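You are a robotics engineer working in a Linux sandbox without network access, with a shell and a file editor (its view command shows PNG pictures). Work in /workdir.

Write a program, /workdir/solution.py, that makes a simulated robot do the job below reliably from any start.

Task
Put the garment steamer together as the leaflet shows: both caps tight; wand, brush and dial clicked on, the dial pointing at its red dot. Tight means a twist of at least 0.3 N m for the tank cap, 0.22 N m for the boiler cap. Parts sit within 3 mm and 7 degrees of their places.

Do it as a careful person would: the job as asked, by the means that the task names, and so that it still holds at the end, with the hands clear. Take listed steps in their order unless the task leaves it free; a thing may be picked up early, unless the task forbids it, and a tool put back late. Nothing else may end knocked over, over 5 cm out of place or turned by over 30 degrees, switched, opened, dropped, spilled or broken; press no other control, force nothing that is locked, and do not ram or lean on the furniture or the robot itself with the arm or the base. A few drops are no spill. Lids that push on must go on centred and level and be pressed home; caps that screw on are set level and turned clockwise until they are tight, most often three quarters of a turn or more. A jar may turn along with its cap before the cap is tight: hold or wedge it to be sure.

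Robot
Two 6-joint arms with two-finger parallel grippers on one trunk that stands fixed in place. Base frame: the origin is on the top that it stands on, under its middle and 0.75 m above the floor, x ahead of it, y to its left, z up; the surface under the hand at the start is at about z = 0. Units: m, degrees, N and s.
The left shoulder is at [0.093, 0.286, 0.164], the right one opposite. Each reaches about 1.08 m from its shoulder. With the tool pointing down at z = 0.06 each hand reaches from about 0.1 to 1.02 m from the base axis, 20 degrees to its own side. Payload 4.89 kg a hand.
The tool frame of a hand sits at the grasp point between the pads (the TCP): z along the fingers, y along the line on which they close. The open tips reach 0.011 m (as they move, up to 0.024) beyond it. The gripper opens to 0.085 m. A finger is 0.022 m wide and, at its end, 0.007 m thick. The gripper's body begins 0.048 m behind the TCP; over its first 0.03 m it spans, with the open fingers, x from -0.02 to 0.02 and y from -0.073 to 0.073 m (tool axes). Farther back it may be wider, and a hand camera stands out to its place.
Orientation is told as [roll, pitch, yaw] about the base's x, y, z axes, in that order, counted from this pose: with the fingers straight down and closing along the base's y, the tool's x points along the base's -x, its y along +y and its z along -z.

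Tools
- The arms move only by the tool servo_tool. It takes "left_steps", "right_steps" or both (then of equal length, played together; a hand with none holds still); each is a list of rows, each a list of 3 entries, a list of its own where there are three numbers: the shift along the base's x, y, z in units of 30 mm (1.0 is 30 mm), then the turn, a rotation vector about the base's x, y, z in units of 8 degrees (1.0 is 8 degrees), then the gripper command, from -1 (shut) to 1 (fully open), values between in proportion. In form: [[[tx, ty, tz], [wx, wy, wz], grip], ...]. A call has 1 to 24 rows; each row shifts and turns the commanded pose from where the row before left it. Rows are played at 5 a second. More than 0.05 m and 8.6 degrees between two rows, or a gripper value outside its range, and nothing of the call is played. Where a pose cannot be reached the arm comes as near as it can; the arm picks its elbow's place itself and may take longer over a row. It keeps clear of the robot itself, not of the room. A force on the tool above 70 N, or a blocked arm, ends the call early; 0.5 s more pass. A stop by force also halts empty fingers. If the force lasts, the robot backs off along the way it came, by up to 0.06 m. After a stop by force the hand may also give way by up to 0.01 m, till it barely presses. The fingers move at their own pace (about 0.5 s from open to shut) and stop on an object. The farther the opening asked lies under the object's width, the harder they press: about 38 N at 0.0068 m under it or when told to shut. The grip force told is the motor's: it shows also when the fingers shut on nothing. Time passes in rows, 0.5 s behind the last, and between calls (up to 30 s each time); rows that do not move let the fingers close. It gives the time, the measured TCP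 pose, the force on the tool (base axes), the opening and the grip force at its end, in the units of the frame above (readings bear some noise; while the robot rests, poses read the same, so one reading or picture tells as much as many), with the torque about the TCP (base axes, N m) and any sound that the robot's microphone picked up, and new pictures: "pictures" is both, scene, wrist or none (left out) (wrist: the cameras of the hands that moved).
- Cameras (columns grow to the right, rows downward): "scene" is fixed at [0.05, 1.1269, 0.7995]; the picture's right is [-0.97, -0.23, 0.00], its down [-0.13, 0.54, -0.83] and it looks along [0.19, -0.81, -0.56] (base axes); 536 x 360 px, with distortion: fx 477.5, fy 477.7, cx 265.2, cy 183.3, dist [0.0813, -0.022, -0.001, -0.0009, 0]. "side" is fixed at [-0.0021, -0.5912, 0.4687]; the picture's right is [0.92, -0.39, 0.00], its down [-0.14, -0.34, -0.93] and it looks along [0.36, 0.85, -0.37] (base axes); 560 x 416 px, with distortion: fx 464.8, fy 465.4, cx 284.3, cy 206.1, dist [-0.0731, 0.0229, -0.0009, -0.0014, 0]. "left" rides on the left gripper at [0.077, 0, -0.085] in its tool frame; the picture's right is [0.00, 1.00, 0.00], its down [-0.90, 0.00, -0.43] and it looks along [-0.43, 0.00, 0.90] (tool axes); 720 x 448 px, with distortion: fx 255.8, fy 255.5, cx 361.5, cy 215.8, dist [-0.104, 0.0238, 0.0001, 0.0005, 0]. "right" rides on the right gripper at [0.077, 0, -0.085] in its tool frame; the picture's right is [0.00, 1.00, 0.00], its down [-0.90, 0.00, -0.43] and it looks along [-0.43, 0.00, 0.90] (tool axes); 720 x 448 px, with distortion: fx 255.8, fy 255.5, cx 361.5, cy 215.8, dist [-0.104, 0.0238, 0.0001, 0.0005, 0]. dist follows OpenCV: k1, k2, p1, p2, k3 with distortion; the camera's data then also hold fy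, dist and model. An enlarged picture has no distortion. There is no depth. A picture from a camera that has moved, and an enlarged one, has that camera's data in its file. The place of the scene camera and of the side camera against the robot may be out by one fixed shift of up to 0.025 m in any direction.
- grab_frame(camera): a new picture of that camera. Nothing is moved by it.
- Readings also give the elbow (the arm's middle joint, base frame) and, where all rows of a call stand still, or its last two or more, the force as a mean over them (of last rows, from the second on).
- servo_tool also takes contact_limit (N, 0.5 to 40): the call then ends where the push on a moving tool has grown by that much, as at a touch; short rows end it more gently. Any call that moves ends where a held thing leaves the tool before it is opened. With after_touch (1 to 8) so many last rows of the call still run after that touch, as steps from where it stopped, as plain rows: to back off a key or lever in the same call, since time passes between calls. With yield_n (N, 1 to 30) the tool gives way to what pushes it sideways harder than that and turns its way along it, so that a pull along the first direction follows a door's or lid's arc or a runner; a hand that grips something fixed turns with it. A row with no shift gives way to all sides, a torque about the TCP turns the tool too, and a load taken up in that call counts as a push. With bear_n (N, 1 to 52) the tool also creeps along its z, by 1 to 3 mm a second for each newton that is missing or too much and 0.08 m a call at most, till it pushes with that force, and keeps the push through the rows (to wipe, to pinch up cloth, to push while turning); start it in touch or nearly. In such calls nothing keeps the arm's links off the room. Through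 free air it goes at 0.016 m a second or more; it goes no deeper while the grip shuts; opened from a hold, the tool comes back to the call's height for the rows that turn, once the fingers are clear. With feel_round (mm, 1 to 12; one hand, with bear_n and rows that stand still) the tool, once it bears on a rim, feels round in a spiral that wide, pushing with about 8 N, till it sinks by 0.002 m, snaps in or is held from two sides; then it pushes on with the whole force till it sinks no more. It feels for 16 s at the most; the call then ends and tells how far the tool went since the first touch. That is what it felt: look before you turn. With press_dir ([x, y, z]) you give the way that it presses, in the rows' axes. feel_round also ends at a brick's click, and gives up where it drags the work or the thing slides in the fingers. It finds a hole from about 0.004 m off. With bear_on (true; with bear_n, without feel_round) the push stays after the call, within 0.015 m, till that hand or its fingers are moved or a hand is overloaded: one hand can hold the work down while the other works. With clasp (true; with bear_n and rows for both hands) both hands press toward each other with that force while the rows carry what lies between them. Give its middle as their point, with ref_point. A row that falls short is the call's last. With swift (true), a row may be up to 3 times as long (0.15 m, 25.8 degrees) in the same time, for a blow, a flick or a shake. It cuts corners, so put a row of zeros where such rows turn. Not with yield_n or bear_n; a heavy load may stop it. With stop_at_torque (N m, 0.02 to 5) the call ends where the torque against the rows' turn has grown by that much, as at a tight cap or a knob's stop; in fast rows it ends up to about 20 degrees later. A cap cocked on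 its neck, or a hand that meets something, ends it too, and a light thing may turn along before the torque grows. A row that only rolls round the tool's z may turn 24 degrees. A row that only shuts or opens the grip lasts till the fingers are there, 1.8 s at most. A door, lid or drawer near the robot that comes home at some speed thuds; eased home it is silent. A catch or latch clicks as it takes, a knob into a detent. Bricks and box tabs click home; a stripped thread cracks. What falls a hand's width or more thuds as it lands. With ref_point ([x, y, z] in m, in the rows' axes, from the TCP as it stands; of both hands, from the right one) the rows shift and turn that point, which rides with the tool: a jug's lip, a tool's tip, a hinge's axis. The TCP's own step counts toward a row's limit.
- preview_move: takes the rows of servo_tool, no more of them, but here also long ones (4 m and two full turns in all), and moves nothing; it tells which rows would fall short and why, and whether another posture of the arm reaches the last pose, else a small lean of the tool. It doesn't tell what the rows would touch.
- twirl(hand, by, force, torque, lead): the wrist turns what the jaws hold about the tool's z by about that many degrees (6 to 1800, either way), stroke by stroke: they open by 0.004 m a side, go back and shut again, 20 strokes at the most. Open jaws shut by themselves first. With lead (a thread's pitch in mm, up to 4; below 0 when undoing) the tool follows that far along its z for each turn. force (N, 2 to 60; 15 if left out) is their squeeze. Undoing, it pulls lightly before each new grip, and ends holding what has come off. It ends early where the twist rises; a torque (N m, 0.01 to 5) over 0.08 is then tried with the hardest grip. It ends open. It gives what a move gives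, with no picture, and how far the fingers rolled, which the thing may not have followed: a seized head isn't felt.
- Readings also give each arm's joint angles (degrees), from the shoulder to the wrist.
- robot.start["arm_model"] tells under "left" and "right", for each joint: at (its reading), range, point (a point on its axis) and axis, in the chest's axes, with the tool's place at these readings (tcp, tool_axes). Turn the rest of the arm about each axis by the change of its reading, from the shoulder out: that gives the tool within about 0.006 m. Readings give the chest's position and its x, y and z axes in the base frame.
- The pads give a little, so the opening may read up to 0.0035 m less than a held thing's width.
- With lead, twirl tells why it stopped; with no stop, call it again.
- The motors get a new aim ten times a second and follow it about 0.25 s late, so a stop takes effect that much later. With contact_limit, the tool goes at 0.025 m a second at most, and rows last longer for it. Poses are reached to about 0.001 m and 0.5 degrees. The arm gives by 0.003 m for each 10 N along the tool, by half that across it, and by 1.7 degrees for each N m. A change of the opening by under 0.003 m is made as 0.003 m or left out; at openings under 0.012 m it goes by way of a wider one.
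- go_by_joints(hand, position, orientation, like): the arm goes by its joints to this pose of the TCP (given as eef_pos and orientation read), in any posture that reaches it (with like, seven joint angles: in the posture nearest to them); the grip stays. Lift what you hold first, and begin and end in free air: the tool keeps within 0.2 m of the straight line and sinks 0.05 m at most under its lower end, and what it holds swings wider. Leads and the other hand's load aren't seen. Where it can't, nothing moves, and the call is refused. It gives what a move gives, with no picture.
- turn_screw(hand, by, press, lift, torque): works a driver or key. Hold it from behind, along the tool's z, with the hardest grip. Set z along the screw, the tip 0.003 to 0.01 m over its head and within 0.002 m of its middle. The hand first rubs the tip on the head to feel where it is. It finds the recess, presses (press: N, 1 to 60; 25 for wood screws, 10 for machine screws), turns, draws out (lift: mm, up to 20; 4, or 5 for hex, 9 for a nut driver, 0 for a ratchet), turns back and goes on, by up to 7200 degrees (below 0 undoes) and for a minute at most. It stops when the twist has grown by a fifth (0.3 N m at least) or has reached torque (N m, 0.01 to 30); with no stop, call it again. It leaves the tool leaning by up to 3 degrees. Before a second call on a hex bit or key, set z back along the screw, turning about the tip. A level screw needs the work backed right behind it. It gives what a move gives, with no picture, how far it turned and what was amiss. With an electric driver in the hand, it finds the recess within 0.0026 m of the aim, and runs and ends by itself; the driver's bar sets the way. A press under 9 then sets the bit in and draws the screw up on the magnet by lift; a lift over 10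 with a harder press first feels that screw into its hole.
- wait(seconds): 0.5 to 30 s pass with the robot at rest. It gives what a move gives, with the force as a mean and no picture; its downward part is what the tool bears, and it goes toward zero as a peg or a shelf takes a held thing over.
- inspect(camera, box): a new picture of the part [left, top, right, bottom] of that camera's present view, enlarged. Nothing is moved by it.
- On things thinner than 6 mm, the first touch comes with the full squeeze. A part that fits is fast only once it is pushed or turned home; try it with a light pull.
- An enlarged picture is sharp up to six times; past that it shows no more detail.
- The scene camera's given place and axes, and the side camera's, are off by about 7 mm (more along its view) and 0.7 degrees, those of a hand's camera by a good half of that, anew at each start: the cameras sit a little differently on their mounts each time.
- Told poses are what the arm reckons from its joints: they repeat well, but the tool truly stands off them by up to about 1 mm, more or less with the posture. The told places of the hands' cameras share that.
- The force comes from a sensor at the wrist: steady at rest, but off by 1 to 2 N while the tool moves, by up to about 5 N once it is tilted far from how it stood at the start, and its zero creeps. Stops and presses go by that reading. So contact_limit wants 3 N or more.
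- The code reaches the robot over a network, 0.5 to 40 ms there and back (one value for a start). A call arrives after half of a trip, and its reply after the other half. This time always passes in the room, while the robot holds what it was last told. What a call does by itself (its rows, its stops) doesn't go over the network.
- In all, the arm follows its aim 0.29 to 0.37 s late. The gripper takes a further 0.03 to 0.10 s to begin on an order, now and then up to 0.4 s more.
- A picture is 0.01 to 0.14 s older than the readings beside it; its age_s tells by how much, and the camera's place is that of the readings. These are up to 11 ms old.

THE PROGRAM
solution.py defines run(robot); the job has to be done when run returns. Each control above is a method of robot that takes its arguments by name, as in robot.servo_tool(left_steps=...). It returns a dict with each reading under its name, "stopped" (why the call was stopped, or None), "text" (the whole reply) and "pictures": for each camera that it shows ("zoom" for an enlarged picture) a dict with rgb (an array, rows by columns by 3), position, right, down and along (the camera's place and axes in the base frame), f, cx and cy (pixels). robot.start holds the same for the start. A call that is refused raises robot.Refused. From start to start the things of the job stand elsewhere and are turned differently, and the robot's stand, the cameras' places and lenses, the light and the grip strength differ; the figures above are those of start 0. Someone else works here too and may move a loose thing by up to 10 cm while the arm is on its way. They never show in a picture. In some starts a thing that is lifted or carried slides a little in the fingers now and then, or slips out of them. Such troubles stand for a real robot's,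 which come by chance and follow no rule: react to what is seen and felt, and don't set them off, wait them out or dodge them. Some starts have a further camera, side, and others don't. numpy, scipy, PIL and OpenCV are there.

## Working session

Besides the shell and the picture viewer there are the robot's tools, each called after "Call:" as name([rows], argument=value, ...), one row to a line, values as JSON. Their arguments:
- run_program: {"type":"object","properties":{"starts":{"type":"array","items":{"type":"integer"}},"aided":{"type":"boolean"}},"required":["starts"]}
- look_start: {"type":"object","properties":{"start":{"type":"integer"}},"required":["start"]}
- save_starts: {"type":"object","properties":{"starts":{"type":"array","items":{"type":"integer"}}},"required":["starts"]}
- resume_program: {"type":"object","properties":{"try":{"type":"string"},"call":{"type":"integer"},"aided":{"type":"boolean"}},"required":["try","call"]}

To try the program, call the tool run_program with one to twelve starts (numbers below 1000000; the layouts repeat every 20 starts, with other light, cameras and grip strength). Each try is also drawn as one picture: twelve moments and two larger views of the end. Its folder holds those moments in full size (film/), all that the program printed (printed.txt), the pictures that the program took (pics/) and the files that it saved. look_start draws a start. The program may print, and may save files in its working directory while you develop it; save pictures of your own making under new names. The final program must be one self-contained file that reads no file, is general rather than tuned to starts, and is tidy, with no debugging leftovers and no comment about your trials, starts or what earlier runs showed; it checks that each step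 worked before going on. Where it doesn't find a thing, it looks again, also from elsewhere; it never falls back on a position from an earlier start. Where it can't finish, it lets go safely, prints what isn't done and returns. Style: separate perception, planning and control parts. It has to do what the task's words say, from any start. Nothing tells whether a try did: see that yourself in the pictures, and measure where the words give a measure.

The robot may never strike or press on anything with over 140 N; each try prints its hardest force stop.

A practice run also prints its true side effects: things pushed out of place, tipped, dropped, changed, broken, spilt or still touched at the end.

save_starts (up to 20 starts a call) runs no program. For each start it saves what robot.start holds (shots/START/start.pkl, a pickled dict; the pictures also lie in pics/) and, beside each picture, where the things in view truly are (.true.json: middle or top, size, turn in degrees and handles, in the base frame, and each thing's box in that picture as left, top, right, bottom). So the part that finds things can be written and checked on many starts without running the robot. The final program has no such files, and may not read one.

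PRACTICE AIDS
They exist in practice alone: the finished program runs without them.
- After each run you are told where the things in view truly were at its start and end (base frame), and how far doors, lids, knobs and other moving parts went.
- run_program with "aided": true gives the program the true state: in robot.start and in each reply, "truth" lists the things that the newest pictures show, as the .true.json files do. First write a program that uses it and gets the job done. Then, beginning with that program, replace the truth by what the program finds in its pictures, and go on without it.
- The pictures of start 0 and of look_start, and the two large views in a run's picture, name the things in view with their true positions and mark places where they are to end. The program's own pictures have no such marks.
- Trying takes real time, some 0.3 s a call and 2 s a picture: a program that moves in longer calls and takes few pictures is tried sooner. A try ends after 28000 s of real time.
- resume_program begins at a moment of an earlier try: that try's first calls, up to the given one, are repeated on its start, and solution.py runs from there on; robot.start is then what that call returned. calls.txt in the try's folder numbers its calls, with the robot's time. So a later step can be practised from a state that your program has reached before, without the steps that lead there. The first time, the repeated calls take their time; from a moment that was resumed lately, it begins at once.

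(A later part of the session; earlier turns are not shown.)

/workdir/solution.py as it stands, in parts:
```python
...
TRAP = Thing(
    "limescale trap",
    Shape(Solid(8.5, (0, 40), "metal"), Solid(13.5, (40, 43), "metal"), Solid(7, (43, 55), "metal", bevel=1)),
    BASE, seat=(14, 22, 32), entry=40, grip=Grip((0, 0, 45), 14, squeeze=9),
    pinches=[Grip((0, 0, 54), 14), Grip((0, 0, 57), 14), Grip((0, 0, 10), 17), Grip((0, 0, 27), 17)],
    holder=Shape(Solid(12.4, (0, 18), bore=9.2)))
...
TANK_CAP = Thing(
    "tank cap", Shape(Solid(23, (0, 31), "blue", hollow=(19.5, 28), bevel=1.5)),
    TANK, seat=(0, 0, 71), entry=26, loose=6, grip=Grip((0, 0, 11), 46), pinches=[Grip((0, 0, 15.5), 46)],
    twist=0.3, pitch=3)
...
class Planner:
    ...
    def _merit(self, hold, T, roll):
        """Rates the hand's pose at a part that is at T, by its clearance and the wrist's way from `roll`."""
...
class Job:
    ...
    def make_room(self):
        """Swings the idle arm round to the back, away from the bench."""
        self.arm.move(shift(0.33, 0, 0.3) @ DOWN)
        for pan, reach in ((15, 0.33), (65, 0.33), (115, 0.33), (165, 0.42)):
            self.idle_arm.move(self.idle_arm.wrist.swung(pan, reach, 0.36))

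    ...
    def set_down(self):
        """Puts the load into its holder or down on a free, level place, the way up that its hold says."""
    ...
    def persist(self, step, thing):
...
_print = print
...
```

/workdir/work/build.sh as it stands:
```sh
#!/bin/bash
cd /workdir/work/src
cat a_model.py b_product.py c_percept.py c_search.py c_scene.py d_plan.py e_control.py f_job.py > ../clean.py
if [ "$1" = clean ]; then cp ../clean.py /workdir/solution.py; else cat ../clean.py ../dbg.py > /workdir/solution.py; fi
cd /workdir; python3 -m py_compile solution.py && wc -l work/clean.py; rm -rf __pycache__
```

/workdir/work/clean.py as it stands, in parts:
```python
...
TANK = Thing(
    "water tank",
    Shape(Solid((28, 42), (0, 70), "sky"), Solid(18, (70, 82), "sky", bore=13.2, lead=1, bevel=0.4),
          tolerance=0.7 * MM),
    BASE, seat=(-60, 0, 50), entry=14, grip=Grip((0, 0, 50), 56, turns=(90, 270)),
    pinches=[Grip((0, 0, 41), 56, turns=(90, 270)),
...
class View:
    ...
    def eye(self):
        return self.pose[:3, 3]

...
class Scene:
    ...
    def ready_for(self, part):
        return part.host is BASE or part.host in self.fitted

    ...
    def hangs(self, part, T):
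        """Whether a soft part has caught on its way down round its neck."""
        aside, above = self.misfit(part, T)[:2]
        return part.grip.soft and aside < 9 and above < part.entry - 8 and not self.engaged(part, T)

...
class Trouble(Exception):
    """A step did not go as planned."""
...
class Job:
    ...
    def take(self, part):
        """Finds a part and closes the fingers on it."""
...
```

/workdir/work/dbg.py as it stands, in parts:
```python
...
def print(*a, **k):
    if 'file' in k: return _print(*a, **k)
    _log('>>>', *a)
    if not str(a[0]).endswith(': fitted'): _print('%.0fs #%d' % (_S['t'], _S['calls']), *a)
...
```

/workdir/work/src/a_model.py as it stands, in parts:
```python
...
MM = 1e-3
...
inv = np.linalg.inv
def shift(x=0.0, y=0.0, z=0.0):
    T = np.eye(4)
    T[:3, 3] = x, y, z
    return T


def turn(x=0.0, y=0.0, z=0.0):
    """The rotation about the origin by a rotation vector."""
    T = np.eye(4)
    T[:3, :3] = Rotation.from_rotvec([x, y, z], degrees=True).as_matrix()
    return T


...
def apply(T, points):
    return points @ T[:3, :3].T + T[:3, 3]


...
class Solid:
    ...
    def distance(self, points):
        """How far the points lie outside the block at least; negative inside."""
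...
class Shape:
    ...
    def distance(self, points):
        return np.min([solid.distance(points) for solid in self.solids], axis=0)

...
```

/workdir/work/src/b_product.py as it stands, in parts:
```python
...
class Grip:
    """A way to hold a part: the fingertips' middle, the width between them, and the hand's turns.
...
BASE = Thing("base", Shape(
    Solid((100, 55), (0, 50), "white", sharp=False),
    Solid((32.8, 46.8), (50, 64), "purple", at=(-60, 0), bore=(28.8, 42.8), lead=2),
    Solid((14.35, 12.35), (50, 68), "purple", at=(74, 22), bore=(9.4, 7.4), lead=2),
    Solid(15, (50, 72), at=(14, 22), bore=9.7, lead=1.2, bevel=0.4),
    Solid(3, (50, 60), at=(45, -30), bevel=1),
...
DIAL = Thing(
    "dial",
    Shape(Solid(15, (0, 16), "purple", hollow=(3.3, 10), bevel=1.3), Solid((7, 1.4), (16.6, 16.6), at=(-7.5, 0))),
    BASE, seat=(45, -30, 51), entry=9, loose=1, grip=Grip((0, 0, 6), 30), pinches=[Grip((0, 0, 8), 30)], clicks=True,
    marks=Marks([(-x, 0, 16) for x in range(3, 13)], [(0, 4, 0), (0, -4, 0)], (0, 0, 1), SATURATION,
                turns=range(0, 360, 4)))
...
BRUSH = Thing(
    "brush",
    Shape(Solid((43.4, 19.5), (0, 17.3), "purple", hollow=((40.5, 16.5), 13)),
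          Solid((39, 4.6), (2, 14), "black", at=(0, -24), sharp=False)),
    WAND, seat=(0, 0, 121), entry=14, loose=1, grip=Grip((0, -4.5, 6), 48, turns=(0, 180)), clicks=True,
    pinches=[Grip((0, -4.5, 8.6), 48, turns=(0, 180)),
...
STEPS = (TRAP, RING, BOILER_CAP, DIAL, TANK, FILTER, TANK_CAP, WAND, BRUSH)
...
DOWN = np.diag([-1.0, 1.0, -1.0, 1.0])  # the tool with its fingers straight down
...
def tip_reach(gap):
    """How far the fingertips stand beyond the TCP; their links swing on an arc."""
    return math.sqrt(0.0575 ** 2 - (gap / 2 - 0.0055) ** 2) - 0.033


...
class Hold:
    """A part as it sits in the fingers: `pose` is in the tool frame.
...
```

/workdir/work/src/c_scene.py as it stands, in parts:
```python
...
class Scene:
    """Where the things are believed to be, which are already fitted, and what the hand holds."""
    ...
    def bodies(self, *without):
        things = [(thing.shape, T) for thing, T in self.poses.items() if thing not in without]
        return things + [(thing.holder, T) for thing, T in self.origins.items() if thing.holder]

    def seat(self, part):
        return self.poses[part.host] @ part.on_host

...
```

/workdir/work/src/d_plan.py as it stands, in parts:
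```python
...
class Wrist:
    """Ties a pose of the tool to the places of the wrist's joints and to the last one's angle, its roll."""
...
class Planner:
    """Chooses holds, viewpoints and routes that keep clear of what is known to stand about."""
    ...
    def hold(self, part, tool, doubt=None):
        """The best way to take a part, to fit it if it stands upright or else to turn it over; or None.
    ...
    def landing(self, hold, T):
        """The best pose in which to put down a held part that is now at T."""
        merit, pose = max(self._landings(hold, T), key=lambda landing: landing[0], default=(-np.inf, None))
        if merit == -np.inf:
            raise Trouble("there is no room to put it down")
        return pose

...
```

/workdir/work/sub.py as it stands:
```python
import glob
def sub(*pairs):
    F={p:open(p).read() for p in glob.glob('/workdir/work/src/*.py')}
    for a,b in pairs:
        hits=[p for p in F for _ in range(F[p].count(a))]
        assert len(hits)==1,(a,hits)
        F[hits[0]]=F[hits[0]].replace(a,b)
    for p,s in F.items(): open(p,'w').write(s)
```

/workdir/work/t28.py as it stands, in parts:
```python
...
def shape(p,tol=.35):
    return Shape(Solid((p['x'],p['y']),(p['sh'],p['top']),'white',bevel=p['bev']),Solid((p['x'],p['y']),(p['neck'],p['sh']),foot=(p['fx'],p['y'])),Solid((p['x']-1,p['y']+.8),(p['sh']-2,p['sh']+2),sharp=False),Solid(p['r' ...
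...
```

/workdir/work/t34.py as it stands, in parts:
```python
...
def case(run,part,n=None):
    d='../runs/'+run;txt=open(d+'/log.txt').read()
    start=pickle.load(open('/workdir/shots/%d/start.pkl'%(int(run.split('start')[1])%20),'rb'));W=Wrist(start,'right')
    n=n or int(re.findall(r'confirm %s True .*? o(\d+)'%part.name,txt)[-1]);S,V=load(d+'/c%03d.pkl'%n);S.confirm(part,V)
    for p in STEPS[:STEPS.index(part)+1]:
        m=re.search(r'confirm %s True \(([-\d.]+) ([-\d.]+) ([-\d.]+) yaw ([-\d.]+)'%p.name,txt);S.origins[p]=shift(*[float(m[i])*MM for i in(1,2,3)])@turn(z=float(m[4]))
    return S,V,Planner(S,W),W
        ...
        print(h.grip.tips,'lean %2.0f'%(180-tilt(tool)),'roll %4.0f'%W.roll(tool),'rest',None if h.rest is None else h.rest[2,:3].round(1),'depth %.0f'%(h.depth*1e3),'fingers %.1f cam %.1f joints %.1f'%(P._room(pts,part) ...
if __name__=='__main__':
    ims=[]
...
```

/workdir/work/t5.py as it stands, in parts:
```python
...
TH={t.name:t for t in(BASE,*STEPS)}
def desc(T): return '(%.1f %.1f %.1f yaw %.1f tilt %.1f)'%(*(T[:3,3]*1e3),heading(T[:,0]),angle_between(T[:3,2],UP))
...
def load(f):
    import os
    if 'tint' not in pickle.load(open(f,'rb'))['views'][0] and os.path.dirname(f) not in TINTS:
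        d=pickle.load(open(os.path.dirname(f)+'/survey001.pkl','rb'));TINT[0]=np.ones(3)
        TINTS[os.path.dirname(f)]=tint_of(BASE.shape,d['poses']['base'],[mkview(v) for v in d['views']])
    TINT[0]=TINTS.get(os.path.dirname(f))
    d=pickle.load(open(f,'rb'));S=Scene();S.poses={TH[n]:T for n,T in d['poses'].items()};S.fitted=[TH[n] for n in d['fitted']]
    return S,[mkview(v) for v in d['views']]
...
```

View /workdir/runs/051_start151/film.png

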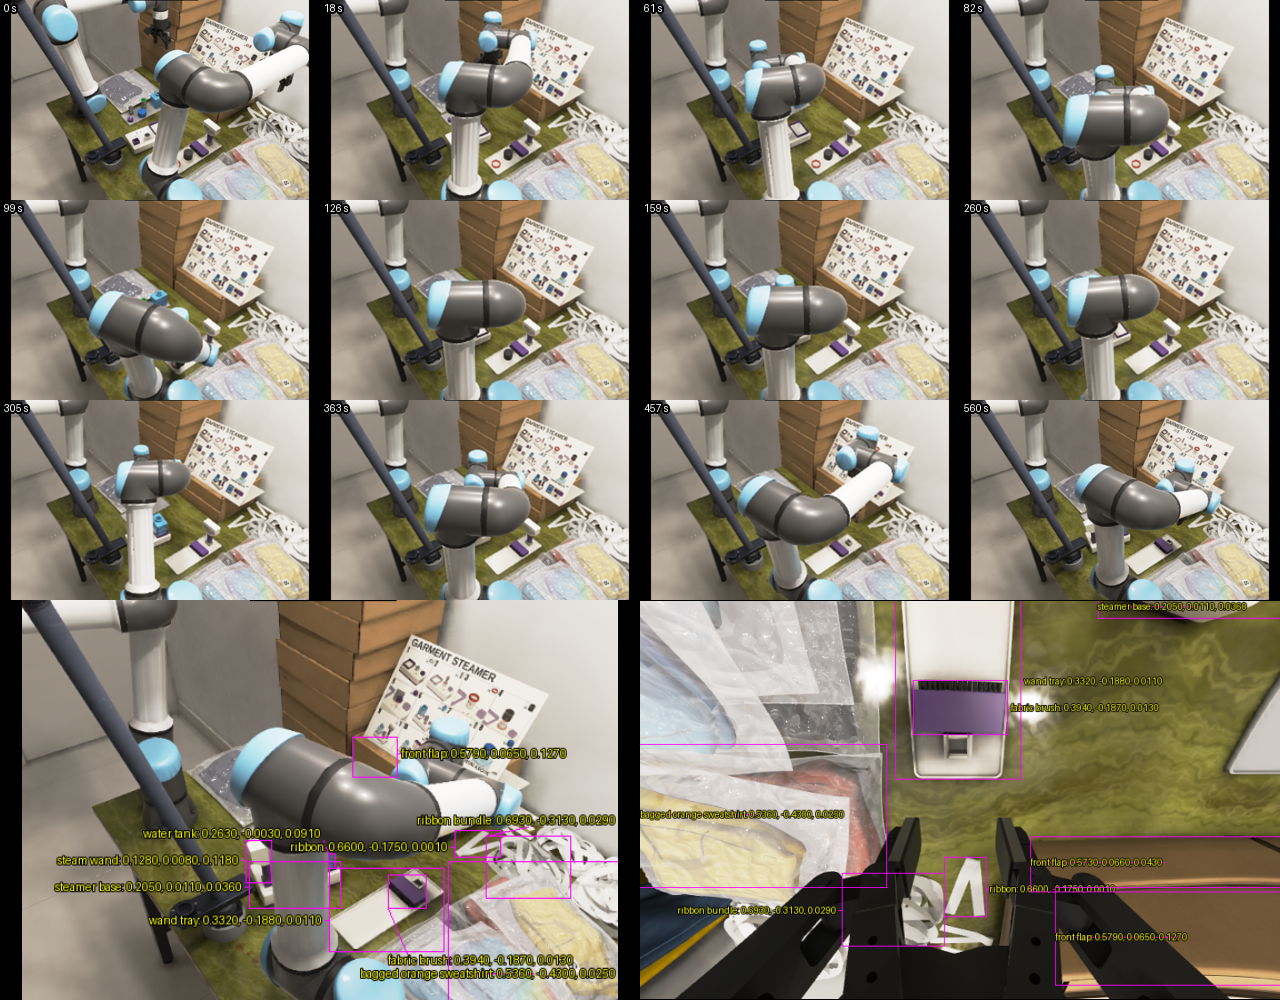

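```bash
cd /workdir; python3 - <<'E'
import glob,re,math
for f in sorted(glob.glob('runs/*/log.txt')):
    run=f.split('/')[1]
    if int(run[:3])<18: continue
    first={};touched=set();L=open(f).read().splitlines();base=None
    for l in L:
        m=re.search(r'found (.+?) \(([-\d.]+) ([-\d.]+) ([-\d.]+) yaw ([-\d.]+) tilt ([-\d.]+)',l)
        if m:
            n=m[1];p=[float(m[i]) for i in range(2,7)]
            if n in first and n not in touched and math.hypot(p[0]-first[n][0],p[1]-first[n][1])>5: print(run,n,l.split()[0],first[n],'->',p,'d=%.0f'%math.hypot(p[0]-first[n][0],p[1]-first[n][1]))
            first[n]=p
        m=re.search(r'find_base True \(([-\d.]+) ([-\d.]+) ([-\d.]+) yaw ([-\d.]+)',l)
        if m:
            p=[float(m[i]) for i in range(1,5)]
            if base and math.hypot(p[0]-base[0],p[1]-base[1])>8: print(run,'BASE',l.split()[0],base,'->',p,'d=%.0f'%math.hypot(p[0]-base[0],p[1]-base[1]))
            base=p
        m=re.search(r' load (.+?) [(\[\d]',l) or re.search(r'>>> (.+?): (stopped|it is not prop|the fingers)',l)
        if m: touched.add(m[1])
E
grep -m3 ' load ' runs/051_start151/log.txt; ls shots | tr '\n' ' '; ls shots/11 shots/11/pics
```

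```text
018_start38 wand 131.1 [426.6, -100.6, 2.8, -89.6, 0.2] -> [439.7, -74.4, 3.5, -80.4, 2.0] d=29
018_start38 brush 131.1 [362.3, -100.4, 2.9, -89.8, 0.1] -> [366.3, -82.4, 7.0, -83.4, 1.1] d=18
021_start71 seal ring 113.5 [223.4, -187.7, 3.0, -0.0, 0.0] -> [247.6, -205.5, 3.2, -0.0, 0.0] d=30
021_start71 BASE 292.2 [199.8, 7.9, -0.0, 172.9] -> [207.1, 2.1, 0.0, 161.0] d=9
024_start60 boiler cap 139.7 [287.1, -51.5, 3.8, 0.0, 0.0] -> [263.6, -70.4, 3.5, 0.0, 0.0] d=30
026_start79 boiler cap 152.0 [294.6, -80.7, 4.1, 0.0, 0.0] -> [264.9, -79.9, 4.7, 0.0, 0.0] d=30
032_start105 dial 190.3 [365.3, -127.0, 1.1, 0.0, 0.0] -> [204.8, 289.9, 4.4, -1.4, 0.0] d=447
034_start117 boiler cap 141.7 [296.2, -135.4, 4.5, 0.5, 0.0] -> [271.7, -152.2, 4.1, 0.8, 0.0] d=30
036_start110 BASE 314.5 [312.7, 96.1, 0.0, -99.6] -> [153.9, 90.0, 0.0, -121.3] d=159
038_start123 tank cap 348.1 [284.1, 280.4, 3.6, -0.3, 0.0] -> [349.1, 282.5, 2.8, 0.0, 0.0] d=65
039_start123 BASE 56.7 [94.6, 58.2, 0.0, -156.5] -> [204.5, 107.5, 0.0, 23.3] d=120
051_start143 BASE 55.1 [94.3, 62.8, 0.0, -156.6] -> [203.7, 110.5, 0.0, 23.4] d=119
051_start147 boiler cap 139.4 [294.6, -127.5, 4.0, 2.6, 0.0] -> [271.5, -108.4, 4.2, 1.1, 0.0] d=30
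051_start151 brush 502.3 [367.2, -188.5, 4.3, -90.1, 0.0] -> [397.2, -187.6, 4.5, -91.9, 0.0] d=30
051_start154 boiler cap 130.1 [298.9, -89.0, 4.0, 0.2, 0.0] -> [268.4, -91.6, 4.2, -0.0, 0.0] d=31
  76.0 #42 load limescale trap 0.72 moved [0.1, -0.5, 0.0] rot [-0.0, -0.0, -0.0] depth 9.4 (117.8 -40.9 67.5 yaw -7.4 tilt 0.2) o4 
  79.9 #46 load limescale trap 0.76 moved [-0.1, -0.1, 0.0] rot [-0.0, 0.0, -0.0] depth 9.4 (188.6 -11.5 83.0 yaw -7.4 tilt 0.2) o6 
 107.9 #70 load seal ring 0.56 moved [1.9, -0.3, -2.3] rot [-0.0, -0.0, -0.0] depth 8.1 (116.6 -34.2 108.2 yaw 32.4 tilt 0.2) o12 
0 1 10 11 12 121 125 13 14 15 16 17 18 19 2 3 4 5 6 7 8 9 shots/11:
pics
start.pkl

shots/11/pics:
000_left.json
000_left.png
000_left.true.json
000_right.json
000_right.png
000_right.true.json
000_scene.json
000_scene.png
000_scene.true.json
000_side.json
000_side.png
000_side.true.json
```

```bash
cd /workdir/work; cat > t41.py <<'E'
from t34 import *
def state(run,part):
    d='../runs/'+run;start=pickle.load(open('/workdir/shots/%d/start.pkl'%(int(run.split('start')[1])%20),'rb'));W=Wrist(start,'right')
    txt=open(d+'/log.txt').read();S=Scene()
    m=re.findall(r'calibrate \(([-\d.]+) ([-\d.]+) ([-\d.]+) yaw ([-\d.]+)',txt)[-1];S.poses[BASE]=shift(float(m[0])*MM,float(m[1])*MM)@turn(z=float(m[3]))
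    for p in STEPS:
        m=re.search(r'found %s \(([-\d.]+) ([-\d.]+) ([-\d.]+) yaw ([-\d.]+)'%p.name,txt);S.poses[p]=shift(*[float(m[i])*MM for i in(1,2,3)])@turn(z=float(m[4]))
    for p in STEPS[:STEPS.index(part)]:
        S.origins[p]=S.poses[p];S.poses[p]=S.seat(p);S.fitted.append(p)
    return S,Planner(S,W)
def free(S,part,T):
    pts=apply(T,part.shape.skin)
    return all(sh.distance(apply(inv(P),pts)).min()>0.5*MM for sh,P in S.bodies(part))
def on_tray(S0,part,T):
    # tray boxes: right tray about the wand's holder, left tray about the trap's
    return True
if __name__=='__main__':
    for run in sys.argv[2].split(','):
      for name in sys.argv[1].split(','):
        part=TH[name];res=[]
        for dist in (30,45,65):
            for a in range(0,360,20):
                S,P=state(run,part);T=shift(*(turn(z=a)[:3,0]*dist*MM))@S.poses[part]
                if not free(S,part,T): continue
                S.poses[part]=T;S.origins.pop(part,None)
                t=time.time()
                try:
                    h=P.hold(part,shift(.3,0,.2)@DOWN)
                    r='X' if h is None else '.' if h.grip is part.grip else 'p'
                except Trouble as e: r='T'
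                res.append((dist,a,r))
        print(run,name,len(res),'not plain:',[x for x in res if x[2]!='.'],flush=True)
E
time python3 t41.py "seal ring,boiler cap,dial,water tank,tank cap,brush" 051_start151,051_start144
```

```text
051_start151 seal ring 47 not plain: []
051_start151 boiler cap 35 not plain: []
051_start151 dial 42 not plain: [(30, 0, 'X'), (30, 20, 'X'), (30, 40, 'X'), (30, 80, 'p'), (45, 320, 'p')]
051_start151 water tank 44 not plain: [(65, 200, 'X')]
051_start151 tank cap 34 not plain: []
051_start151 brush 42 not plain: [(30, 0, 'X'), (30, 20, 'X'), (30, 40, 'p'), (30, 60, 'p'), (30, 300, 'p'), (30, 320, 'p'), (30, 340, 'X')]
051_start144 seal ring 47 not plain: []
051_start144 boiler cap 33 not plain: []
051_start144 dial 42 not plain: [(30, 0, 'X'), (30, 20, 'X'), (30, 40, 'X'), (30, 80, 'p'), (65, 300, 'p'), (65, 320, 'p')]
051_start144 water tank 44 not plain: [(65, 200, 'X')]
051_start144 tank cap 29 not plain: [(45, 260, 'p'), (65, 240, 'p')]
051_start144 brush 39 not plain: [(30, 0, 'X'), (30, 20, 'X'), (30, 40, 'X'), (30, 60, 'X'), (30, 300, 'p'), (30, 320, 'p'), (30, 340, 'X')]
real	1m10.171s
user	1m10.107s
sys	0m0.208s
```

```bash
cd /workdir/work; python3 - <<'E'
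from sub import sub
sub(("""    The fingers close across the part's axis, or along it if `endwise`.
""","""    The fingers close across the part's axis, or along it if `endwise`. They come down `play` wider than it is.
"""),
("""    endwise: bool = False

    @property
    def open_gap(self):
        return (self.width + 11) * MM""","""    endwise: bool = False
    play: float = 11

    @property
    def open_gap(self):
        return (self.width + self.play) * MM"""),
("""    pinches=[Grip((0, 0, 41), 56, turns=(90, 270)),
""","""    pinches=[Grip((0, 0, 41), 56, turns=(90, 270)), *(Grip((0, y, 62), 56, turns=(90, 270)) for y in (-28, 28)),
"""),
("""    pinches=[Grip((0, -4.5, 8.6), 48, turns=(0, 180)),
""","""    pinches=[*(Grip((x, -4.5, 8.6), 48, turns=(0, 180)) for x in (0, -32, 32)),
"""),
("""    In `awkward` holds the fingers may close on a slant and hold by their very tips.
    \"\"\"
    holds = []
    for grip in part.pinches:
""","""    In `awkward` holds the fingers barely open, may close on a slant and hold by their very tips.
    \"\"\"
    holds = []
    for grip in (dataclasses.replace(grip, play=6) if awkward else grip for grip in part.pinches):
"""),
("""                    holds += deepest(Hold(part, grip, inv(tips), rest), T, (4 if awkward else 12) * MM)
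""","""                    options = at_depths(Hold(part, grip, inv(tips), rest), T, (4, 1, -2) if awkward else DEPTHS)
                    holds += itertools.islice(options, 3 if awkward else 1)
"""),
('''def deepest(hold, T, most):
    """The hold, given for the fingertips, up to `most` deeper as the part and the floor allow; none if none does."""
''','''def at_depths(hold, T, depths):
    """The hold, given for the fingertips, at those of these further depths (mm) that the part and the floor allow."""
'''),
("""    for deeper in np.arange(most, -3 * MM, -2 * MM):
        trial = dataclasses.replace(hold, pose=shift(z=tip_reach(grip.held_gap) - deeper) @ hold.pose)
""","""    for deeper in depths:
        trial = dataclasses.replace(hold, pose=shift(z=tip_reach(grip.held_gap) - deeper * MM) @ hold.pose)
"""),
("""            return [trial]
    return []
""","""            yield trial
"""),
("""LEAN = 56  # how far the hand may lean from straight down
""","""LEAN = 56  # how far the hand may lean from straight down
DEPTHS = range(12, -3, -2)  # how much deeper than its nominal place a pinch may go, in mm
"""))
E
./build.sh; time python3 t41.py "dial,water tank,brush" 051_start151,051_start144
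```

```text
1769 work/clean.py
051_start151 dial 42 not plain: [(30, 0, 'X'), (30, 20, 'X'), (30, 40, 'X'), (30, 80, 'p'), (45, 320, 'p')]
051_start151 water tank 44 not plain: [(65, 200, 'p')]
051_start151 brush 42 not plain: [(30, 0, 'p'), (30, 20, 'p'), (30, 40, 'p'), (30, 60, 'p'), (30, 300, 'p'), (30, 320, 'p'), (30, 340, 'p')]
051_start144 dial 42 not plain: [(30, 0, 'p'), (30, 20, 'X'), (30, 40, 'X'), (30, 80, 'p'), (65, 300, 'p'), (65, 320, 'p')]
051_start144 water tank 44 not plain: [(65, 200, 'p')]
051_start144 brush 39 not plain: [(30, 0, 'p'), (30, 20, 'p'), (30, 40, 'p'), (30, 60, 'p'), (30, 300, 'p'), (30, 320, 'p'), (30, 340, 'p')]
real	0m36.243s
user	0m36.321s
sys	0m0.104s
```

```bash
cd /workdir/work; python3 - <<'E'
from sub import sub
sub(("""        for frame, lean in itertools.product(level[::len(level) // 12 + 1], range(0, 360, 9)):
""","""        for frame, lean in itertools.product(level if awkward else level[::len(level) // 12 + 1], range(0, 360, 9)):
"""))
E
./build.sh; time python3 t41.py "dial" 051_start151,051_start144; grep -l "cannot be reached" ../runs/*/log.txt | tr '\n' ' '
```

```text
1769 work/clean.py
051_start151 dial 42 not plain: [(30, 0, 'p'), (30, 20, 'X'), (30, 40, 'X'), (30, 80, 'p'), (45, 320, 'p')]
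051_start144 dial 42 not plain: [(30, 0, 'p'), (30, 20, 'X'), (30, 40, 'X'), (30, 80, 'p'), (65, 300, 'p'), (65, 320, 'p')]
../runs/021_start60/log.txt ../runs/021_start64/log.txt ../runs/021_start66/log.txt ../runs/026_start81/log.txt ../runs/029_start101/log.txt ../runs/029_start106/log.txt ../runs/032_start105/log.txt ../runs/036_start108/log.txt ../runs/036_start112/log.txt ../runs/038_start125/log.txt ../runs/039_start120/log.txt ../runs/039_start127/log.txt ../runs/043_start121/log.txt ../runs/051_start151/log.txt 
real	0m31.931s
user	0m32.046s
sys	0m0.060s
```

```bash
cd /workdir/work; grep -n "rest = np.eye(4)" src/*.py; python3 - <<'E'
from sub import sub
sub(("""level if awkward else level[::len(level) // 12 + 1]""","""level[::len(level) // 12 + 1]"""),
('''        """The tool's pose when the part is at T."""
        return T @ inv(self.pose)
''','''        """The tool's pose when the part is at T."""
        return T @ inv(self.pose)

    def give_up(self):
        """Notes that the part is to be put down rather than fitted."""
        if self.rest is None:
            self.rest = np.eye(4)
'''),
("""            load.rest = np.eye(4)
            raise Trouble("its seat""","""            load.give_up()
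            raise Trouble("its seat"""),
("""            load.rest = np.eye(4)
            raise Trouble("it has slid""","""            load.give_up()
            raise Trouble("it has slid"""),
("""arm.slipped:
            scene.load.rest = np.eye(4)""","""arm.slipped:
            scene.load.give_up()"""),
("""        scene.load.rest = np.eye(4)
        raise Trouble("it does not go on")""","""        scene.load.give_up()
        raise Trouble("it does not go on")"""),
("""                self.scene.load.rest = np.eye(4) if self.scene.load.rest is None else self.scene.load.rest
""","""                self.scene.load.give_up()
"""),
("""            if part.marks and rating > -np.inf:
""","""            if part.marks and rating > -np.inf and self.scene.ready_for(part):
"""),
('''    def _turning_hold(self, holds, T, roll):
''','''    def hindrance(self, part, tool):
        """A loose neighbour that can be put aside, and without which the part could be taken."""
        poses = self.scene.poses
        loose = [other for other in STEPS[STEPS.index(part) + 1:] if other in poses and not other.holder]
        for other in sorted(loose, key=lambda other: np.linalg.norm((poses[other] - poses[part])[:3, 3]))[:2]:
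            T = poses.pop(other)
            freed = self.hold(part, tool)
            poses[other] = T
            if freed and self.hold(other, tool):
                return other
        raise Trouble("it cannot be reached")

    def _turning_hold(self, holds, T, roll):
'''),
('''        """Level places: where things stood, the bench away from the trays, and the tank's socket."""
''','''        """Level places: where things stood, the bench away from the trays, and for a short while the tank's socket."""
'''),
("""        return spots if TANK in scene.fitted or part is TANK else [*spots, scene.seat(TANK)]
""","""        return [*spots, scene.seat(TANK)] if STEPS.index(part) < STEPS.index(TANK) else spots
"""),
('''        """Finds a part and closes the fingers on it."""
''','''        """Finds a part and closes the fingers on it, or on another that has to be put aside first."""
'''),
("""        if hold is None:
            raise Trouble("it cannot be reached")
""","""        if hold is None:
            self.take(self.planner.hindrance(part, arm.pose))
            return scene.load.give_up()
"""),
("""            if scene.load.rest is None or scene.hangs(part, T):
""","""            if scene.load.part is part and (scene.load.rest is None or scene.hangs(part, T)):
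"""),
("""        for _ in range(4):
            if not scene.load:""","""        for _ in range(5):
            if not scene.load:"""))
E
./build.sh; awk 'length>120' clean.py; cat drop.py; cat bdrop.sh; cat hang.py
```

```text
src/d_plan.py:234:            load.rest = np.eye(4)
src/f_job.py:155:            load.rest = np.eye(4)
src/f_job.py:195:            scene.load.rest = np.eye(4)
src/f_job.py:245:        scene.load.rest = np.eye(4)
src/f_job.py:354:                self.scene.load.rest = np.eye(4) if self.scene.load.rest is None else self.scene.load.rest
1787 work/clean.py

# ---- practice-only: drop parts on the way ----
_go = Job.go
def _state(job):
    s = job.scene
    _pk.dump(dict(poses={t.name: T for t, T in s.poses.items()}, origins={t.name: T for t, T in s.origins.items()}, fitted=[t.name for t in s.fitted], tint=job.camera.tint, mount=job.camera.mount, start={k: v for k, v in job.arm.robot.start.items() if k != 'truth'}, opening=job.arm.opening), open('state_%d.pkl' % _S['calls'], 'wb'))
def go(self, goal):
    if 'rng' not in _S:
        _S['rng'] = np.random.default_rng(int(self.arm.robot.start['pictures']['right']['rgb'].sum()))
        _S['drops'] = [str(n) for n in _S['rng'].choice(DROPS, NDROPS, replace=False)]
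    load = self.scene.load
    if load and load.part.name in _S['drops']:
        _S['drops'].remove(load.part.name)
        way = self.planner.route(self.arm.aim, goal, self.arm.gap)
        a = self.arm.aim
        if np.linalg.norm((way[0] - a)[:2, 3]) < 0.003: a = way.pop(0); self.arm.move(a)
        self.arm.move(self.arm.wrist.between(a, way[0], [_S['rng'].uniform(.1, 1)])[0])
        shut = self.arm.opening
        self.arm.set_opening((load.grip.width + 3) * MM); self.arm.set_opening(shut)
        _state(self); print('DROPPED', load.part.name, _d(self.arm.pose @ load.pose))
        self.check_grip()
    return _go(self, goal)
Job.go = go
_hold = Planner.hold
def hold(self, part, *a):
    t = _time.time(); h = _hold(self, part, *a); T = self.scene.poses[part]
    if h is None or h.grip is not part.grip: _log('hold', part.name, _d(T), None if h is None else ('lean %.0f rest %s depth %.0f' % (180 - tilt(h.tool_at(T)), None if h.rest is None else round(tilt(h.rest)), h.depth / MM)), '%.0fs' % (_time.time() - t))
    return h
Planner.hold = hold
def _resume(robot, f):
    d = _pk.load(open(f, 'rb')); TH = {t.name: t for t in (BASE, *STEPS)}; P = _Proxy(robot); P.start = d['start']
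    job = Job(P); s = job.scene; job.arm._read(robot.start); job.arm.opening = d['opening']
    s.poses = {TH[n]: T for n, T in d['poses'].items()}; s.origins = {TH[n]: T for n, T in d['origins'].items()}
    s.fitted = [TH[n] for n in d['fitted']]; job.camera.mount = d['mount']; job.camera.tint = d.get('tint', np.ones(3)); job.calibrated = True; _S['rng'] = 0; _S['drops'] = []
    try:
        for part in STEPS[len(s.fitted):][:NSTEPS]: job.persist(job.install, part); _print(part.name, 'fitted')
    except Trouble as t: print('Stopped', t)
    except Exception: _log(_tb.format_exc()); raise
    job.withdraw()
#!/bin/bash
# bdrop.sh "list of names" n      or   bdrop.sh resume RUN CALL [nsteps]
cd /workdir/work; ./build.sh
cat drop.py >> ../solution.py
if [ "$1" = resume ]; then echo "NSTEPS=${4:-1}
def run(robot): _resume(robot,'/workdir/runs/$2/state_$3.pkl')" >> ../solution.py; else echo "DROPS=$1; NDROPS=$2" >> ../solution.py; fi

# ---- practice-only: let the ring fall over its neck once ----
_probe = Arm.probe
def probe(self, goal, force, stride=4 * MM):
    job = _S['job']; load = job.scene.load
    if load and load.part is RING and not _S.get('hung') and force == 5:
        _S['hung'] = True
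        rng = np.random.default_rng(int(self.robot.start['pictures']['right']['rgb'].sum()))
        self.move(shift(*rng.uniform(-1.5, 1.5, 2) * MM) @ goal); shut = self.opening
        self.set_opening(34 * MM); self.set_opening(shut); job.check_grip()
    return _probe(self, goal, force, stride)
Arm.probe = probe
def _short(self):
    self.make_room(); self.persist(self.survey, BASE)
    for part in STEPS[:2]: self.persist(self.install, part); _print(part.name, 'fitted')
Job.run = _short
```

```bash
cd /workdir/work; cat mkstate.py; sed -n 255,266p ../runs/051_start151/calls.txt | cut -c1-150; cat >> t41.py <<'E'
def hind(run,part,dist,a):
    S,P=state(run,part);S.poses[part]=shift(*(turn(z=a)[:3,0]*dist*MM))@S.poses[part];tool=shift(.3,0,.2)@DOWN
    t=time.time();o=P.hindrance(part,tool);h=P.hold(o,tool);h.give_up();T=S.poses.pop(o);S.origins[o]=T;L=P.landing(h,T);print(run,a,o.name,desc(L),time.time()-t)
E
python3 -c "
from t41 import *
for r in ('051_start151','051_start144'):
  for a in (20,40): hind(r,DIAL,30,a)
"
```

```text
from t5 import *
import re,glob
run,call,name=sys.argv[1],int(sys.argv[2]),sys.argv[3];d='../runs/'+run;txt=open(d+'/log.txt').read()
n=[int(m[2]) for m in re.finditer(r'#(\d+) survey (\d+)',txt) if int(m[1])>call][0]
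raw=pickle.load(open(d+'/survey%03d.pkl'%n,'rb'));S,V=load(d+'/survey%03d.pkl'%n);O={}
for p in STEPS[:STEPS.index(TH[name])+1]:
    m=re.findall(r'confirm %s True \(([-\d.]+) ([-\d.]+) ([-\d.]+) yaw ([-\d.]+)'%p.name,txt)[1];O[p.name]=shift(*[float(m[i])*MM for i in(0,1,2)])@turn(z=float(m[3]))
l=[l for l in txt.split('\n') if 'calibrate' in l][-1];a=eval(l[l.index('(['):])
start=pickle.load(open('../shots/%s/start.pkl'%run.split('start')[1],'rb'));start.pop('truth',None)
g=TH[name].grip
pickle.dump(dict(poses=raw['poses'],origins=O,fitted=raw['fitted'],tint=raw['views'][0].get('tint',TINT[0]),mount=shift(*np.array(a[0])*MM)@turn(*a[1]),start=start,opening=(g.width-g.squeeze)*MM),open(d+'/state_%d.pkl'%call,'wb'))
255 498.9 s servo_tool
256 499.0 s inspect
257 500.8 s servo_tool
258 500.8 s inspect
259 502.3 s servo_tool
260 502.4 s inspect
261 533.9 s servo_tool
262 535.8 s servo_tool
263 535.9 s inspect
264 538.7 s servo_tool
265 539.8 s servo_tool
266 539.9 s inspect
051_start151 20 tank cap (223.3 -187.2 4.3 yaw -30.0 tilt 0.0) 0.8458108901977539
051_start151 40 tank cap (223.3 -187.2 4.3 yaw -30.0 tilt 0.0) 0.8716895580291748
051_start144 20 tank cap (450.0 100.0 0.0 yaw -30.0 tilt 0.0) 0.8322231769561768
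051_start144 40 tank cap (450.0 100.0 0.0 yaw -30.0 tilt 0.0) 0.9280033111572266
```

```bash
cd /workdir/work; sed -i "s#start=pickle.load(open('../shots/%s/start.pkl'%run.split('start')\[1\],'rb'))#start=pickle.load(open('../shots/%s/start.pkl'%run.split('start')[1],'rb'))#" mkstate.py; cat > mk151.py <<'E'
from t41 import *
run='051_start151';d='../runs/'+run;txt=open(d+'/log.txt').read()
raw=pickle.load(open(d+'/c075.pkl','rb'));S0,_=state(run,BRUSH)
l=[l for l in txt.split('\n') if 'calibrate' in l][-1];a=eval(l[l.index('(['):])
start=pickle.load(open('../shots/151/start.pkl','rb'));start.pop('truth',None)
pickle.dump(dict(poses=raw['poses'],origins={p.name:T for p,T in S0.origins.items()},fitted=raw['fitted'],tint=raw['views'][0]['tint'],mount=shift(*np.array(a[0])*MM)@turn(*a[1]),start=start,opening=43*MM),open(d+'/state_260.pkl','wb'))
E
```

```text
(no output)
```

Call:
save_starts(starts=[151])

```text
shots/151: start.pkl, pics/000_scene.true.json, pics/000_right.true.json, pics/000_left.true.json, pics/000_side.true.json
```

```bash
cd /workdir/work; python3 mk151.py; ./bdrop.sh resume 051_start151 260 1
```

```text
1787 work/clean.py
```

Call:
resume_program(try="051_start151", call=260)

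```text
start 151: the program ran to its end; ended at 572 s after 50 calls; force stops 0; side effects: none; picture: runs/053_start151/film.png
truly, at the start (base frame, m): steamer base middle [0.206, 0.009, 0.036], turned 173.0 degrees; limescale trap middle [0.245, 0.228, 0.032], turned -90.0 degrees; seal ring middle [0.224, -0.187, 0.008], turned -90.0 degrees; water tank middle [0.415, 0.2, 0.045], turned -90.0 degrees; filter cartridge middle [0.33, 0.226, 0.039], turned -90.0 degrees; boiler cap middle [0.296, -0.188, 0.022], turned -90.0 degrees; steam dial middle [0.211, 0.182, 0.012], turned -140.0 degrees; tank cap middle [0.285, 0.18, 0.02], turned -90.0 degrees; steam wand middle [0.432, -0.188, 0.072], turned -90.0 degrees; fabric brush middle [0.364, -0.188, 0.013], turned -90.0 degrees; front flap middle [0.575, 0.423, 0.379], turned to 0.0 degrees (shut 0.0, open 90.0); front flap middle [0.57, 0.433, 0.295], turned to 0.0 degrees (shut 0.0, open 90.0); front flap middle [0.569, 0.406, 0.462], turned to 0.0 degrees (shut 0.0, open 90.0); front flap middle [0.572, 0.437, 0.211], turned to 0.0 degrees (shut 0.0, open 90.0); front flap middle [0.569, 0.398, 0.546], turned to 0.0 degrees (shut 0.0, open 90.0); front flap middle [0.578, 0.44, 0.127], turned to 0.0 degrees (shut 0.0, open 90.0)
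truly, at the end (base frame, m): steamer base middle [0.205, 0.011, 0.036], turned 166.0 degrees; limescale trap middle [0.187, -0.007, 0.06], turned -103.0 degrees; seal ring middle [0.187, -0.006, 0.054], turned -64.0 degrees; water tank middle [0.263, -0.003, 0.091], turned 167.0 degrees; filter cartridge middle [0.263, -0.003, 0.112], turned -101.0 degrees; boiler cap middle [0.186, -0.007, 0.075], turned -55.0 degrees; steam dial middle [0.169, 0.051, 0.059], turned 166.0 degrees; tank cap middle [0.263, -0.003, 0.137], turned -142.0 degrees; steam wand middle [0.128, 0.008, 0.118], turned 167.0 degrees; fabric brush middle [0.129, 0.012, 0.18], turned 166.0 degrees; tank tray middle [0.325, 0.2, 0.012], turned -90.0 degrees; wand tray middle [0.332, -0.188, 0.011], turned -90.0 degrees
truly, parts that move: front flap turns from 0 (shut) to 90 (open) degrees: 0 at the start, 0 to 0 on the way, 0 at the end; front flap turns from 0 (shut) to 90 (open) degrees: 0 at the start, 0 to 0 on the way, 0 at the end; front flap turns from 0 (shut) to 90 (open) degrees: 0 at the start, 0 to 0 on the way, 0 at the end; front flap turns from 0 (shut) to 90 (open) degrees: 0 at the start, 0 to 0 on the way, 0 at the end; front flap turns from 0 (shut) to 90 (open) degrees: 0 at the start, 0 to 0 on the way, 0 at the end; front flap turns from 0 (shut) to 90 (open) degrees: 0 at the start, 0 to 0 on the way, 0 at the end; front flap turns from 0 (shut) to 90 (open) degrees: 0 at the start, 0 to 0 on the way, 0 at the end; front flap turns from 0 (shut) to 90 (open) degrees: 0 at the start, 0 to 0 on the way, 0 at the end
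brush fitted
```

```bash
cd /workdir/work; cat > crowd.py <<'E'

# ---- practice-only: hem the dial in ----
def _crowd(self):
    s, P = self.scene, self.planner
    self.make_room(); self.persist(self.survey, BASE)
    self.persist(self.install, TRAP)
    landing = P.landing
    def put(part, where=None):
        self.take(part); s.load.give_up()
        if where is not None:
            P.landing = lambda hold, T: max((where @ turn(z=a) for a in range(0, 360, 15)), key=lambda L: P._merit(hold, L, 0))
        self.set_down(); P.landing = landing
    cap, dial = s.poses[TANK_CAP], s.poses[DIAL]
    put(TANK_CAP); put(DIAL, shift(*turn(z=30)[:3, 0] * 0.03) @ shift(*dial[:3, 3])); put(TANK_CAP, shift(*cap[:3, 3]))
    print('STAGED')
    self.persist(self.install, DIAL); _print('dial fitted')
Job.run = _crowd
E
./build.sh; cat crowd.py >> ../solution.py
```

```text
1787 work/clean.py
```

Call:
run_program(starts=[144,151])

```text
start 144: the program ran to its end; ended at 209 s after 154 calls; force stops 0; side effects: none; picture: runs/054_start144/film.png
truly, at the start (base frame, m): steamer base middle [0.304, 0.106, 0.036], turned -64.0 degrees; limescale trap middle [0.245, 0.328, 0.032], turned -90.0 degrees; seal ring middle [0.225, -0.084, 0.008], turned -89.0 degrees; water tank middle [0.415, 0.3, 0.045], turned -90.0 degrees; filter cartridge middle [0.33, 0.326, 0.039], turned -90.0 degrees; boiler cap middle [0.297, -0.083, 0.022], turned -89.0 degrees; steam dial middle [0.211, 0.282, 0.012], turned -140.0 degrees; tank cap middle [0.285, 0.28, 0.02], turned -90.0 degrees; steam wand middle [0.433, -0.081, 0.072], turned -89.0 degrees; fabric brush middle [0.364, -0.082, 0.013], turned -89.0 degrees; front flap middle [0.57, 0.533, 0.295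], turned to 0.0 degrees (shut 0.0, open 90.0); front flap middle [0.575, 0.523, 0.379], turned to 0.0 degrees (shut 0.0, open 90.0); front flap middle [0.572, 0.537, 0.211], turned to 0.0 degrees (shut 0.0, open 90.0); front flap middle [0.569, 0.506, 0.462], turned to 0.0 degrees (shut 0.0, open 90.0); steamer leaflet middle [0.69, 0.108, 0.3], turned -90.0 degrees; front flap middle [0.579, 0.165, 0.127], turned to 0.0 degrees (shut 0.0, open 90.0)
truly, at the end (base frame, m): steamer base middle [0.304, 0.106, 0.036], turned -64.0 degrees; limescale trap middle [0.331, 0.103, 0.06], turned -104.0 degrees; seal ring middle [0.225, -0.084, 0.008], turned -89.0 degrees; water tank middle [0.415, 0.3, 0.045], turned -90.0 degrees; filter cartridge middle [0.33, 0.326, 0.039], turned -90.0 degrees; boiler cap middle [0.297, -0.083, 0.022], turned -89.0 degrees; steam dial middle [0.297, 0.053, 0.059], turned -64.0 degrees; tank cap middle [0.448, 0.191, 0.016], turned -151.0 degrees; steam wand middle [0.433, -0.081, 0.072], turned -89.0 degrees; fabric brush middle [0.364, -0.082, 0.013], turned -89.0 degrees; wand tray middle [0.333, -0.082, 0.011], turned -89.0 degrees; tank tray middle [0.325, 0.3, 0.012], turned -90.0 degrees; front flap middle [0.579, 0.165, 0.127], turned to 0.0 degrees (shut 0.0, open 90.0); front flap middle [0.573, 0.166, 0.043], turned to 0.0 degrees (shut 0.0, open 90.0); steamer leaflet middle [0.69, 0.108, 0.3], turned -90.0 degrees; bagged black top middle [0.307, -0.334, 0.014], turned -92.0 degrees
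truly, parts that move: front flap turns from 0 (shut) to 90 (open) degrees: 0 at the start, 0 to 0 on the way, 0 at the end; front flap turns from 0 (shut) to 90 (open) degrees: 0 at the start, 0 to 0 on the way, 0 at the end; front flap turns from 0 (shut) to 90 (open) degrees: 0 at the start, 0 to 0 on the way, 0 at the end; front flap turns from 0 (shut) to 90 (open) degrees: 0 at the start, 0 to 0 on the way, 0 at the end; front flap turns from 0 (shut) to 90 (open) degrees: 0 at the start, 0 to 0 on the way, 0 at the end; front flap turns from 0 (shut) to 90 (open) degrees: 0 at the start, 0 to 0 on the way, 0 at the end; front flap turns from 0 (shut) to 90 (open) degrees: 0 at the start, 0 to 0 on the way, 0 at the end; front flap turns from 0 (shut) to 90 (open) degrees: 0 at the start, 0 to 0 on the way, 0 at the end
154s #108 STAGED
dial fitted
209s #154 Not done: seal ring, boiler cap, water tank, filter, tank cap, wand, brush

start 151: the program ran to its end; ended at 214 s after 151 calls; force stops 0; side effects: none; picture: runs/054_start151/film.png
truly, at the start (base frame, m): steamer base middle [0.206, 0.009, 0.036], turned 173.0 degrees; limescale trap middle [0.245, 0.228, 0.032], turned -90.0 degrees; seal ring middle [0.224, -0.187, 0.008], turned -90.0 degrees; water tank middle [0.415, 0.2, 0.045], turned -90.0 degrees; filter cartridge middle [0.33, 0.226, 0.039], turned -90.0 degrees; boiler cap middle [0.296, -0.188, 0.022], turned -90.0 degrees; steam dial middle [0.211, 0.182, 0.012], turned -140.0 degrees; tank cap middle [0.285, 0.18, 0.02], turned -90.0 degrees; steam wand middle [0.432, -0.188, 0.072], turned -90.0 degrees; fabric brush middle [0.364, -0.188, 0.013], turned -90.0 degrees; front flap middle [0.575, 0.423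, 0.379], turned to 0.0 degrees (shut 0.0, open 90.0); front flap middle [0.57, 0.433, 0.295], turned to 0.0 degrees (shut 0.0, open 90.0); front flap middle [0.569, 0.406, 0.462], turned to 0.0 degrees (shut 0.0, open 90.0); front flap middle [0.572, 0.437, 0.211], turned to 0.0 degrees (shut 0.0, open 90.0); front flap middle [0.569, 0.398, 0.546], turned to 0.0 degrees (shut 0.0, open 90.0); front flap middle [0.578, 0.44, 0.127], turned to 0.0 degrees (shut 0.0, open 90.0)
truly, at the end (base frame, m): steamer base middle [0.206, 0.009, 0.036], turned 173.0 degrees; limescale trap middle [0.189, -0.011, 0.06], turned -97.0 degrees; seal ring middle [0.224, -0.187, 0.008], turned -90.0 degrees; water tank middle [0.415, 0.2, 0.045], turned -90.0 degrees; filter cartridge middle [0.33, 0.226, 0.039], turned -90.0 degrees; boiler cap middle [0.296, -0.188, 0.022], turned -90.0 degrees; steam dial middle [0.165, 0.044, 0.059], turned 173.0 degrees; tank cap middle [0.45, 0.001, 0.016], turned 180.0 degrees; steam wand middle [0.432, -0.188, 0.072], turned -90.0 degrees; fabric brush middle [0.364, -0.188, 0.013], turned -90.0 degrees; tank tray middle [0.325, 0.2, 0.012], turned -90.0 degrees; wand tray middle [0.332, -0.188, 0.011], turned -90.0 degrees; front flap middle [0.579, 0.065, 0.127], turned to 0.0 degrees (shut 0.0, open 90.0); front flap middle [0.573, 0.066, 0.043], turned to 0.0 degrees (shut 0.0, open 90.0); bagged navy top middle [0.317, 0.427, 0.032], turned -88.0 degrees
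truly, parts that move: front flap turns from 0 (shut) to 90 (open) degrees: 0 at the start, 0 to 0 on the way, 0 at the end; front flap turns from 0 (shut) to 90 (open) degrees: 0 at the start, 0 to 0 on the way, 0 at the end; front flap turns from 0 (shut) to 90 (open) degrees: 0 at the start, 0 to 0 on the way, 0 at the end; front flap turns from 0 (shut) to 90 (open) degrees: 0 at the start, 0 to 0 on the way, 0 at the end; front flap turns from 0 (shut) to 90 (open) degrees: 0 at the start, 0 to 0 on the way, 0 at the end; front flap turns from 0 (shut) to 90 (open) degrees: 0 at the start, 0 to 0 on the way, 0 at the end; front flap turns from 0 (shut) to 90 (open) degrees: 0 at the start, 0 to 0 on the way, 0 at the end; front flap turns from 0 (shut) to 90 (open) degrees: 0 at the start, 0 to 0 on the way, 0 at the end
159s #105 STAGED
dial fitted
214s #151 Not done: seal ring, boiler cap, water tank, filter, tank cap, wand, brush
```

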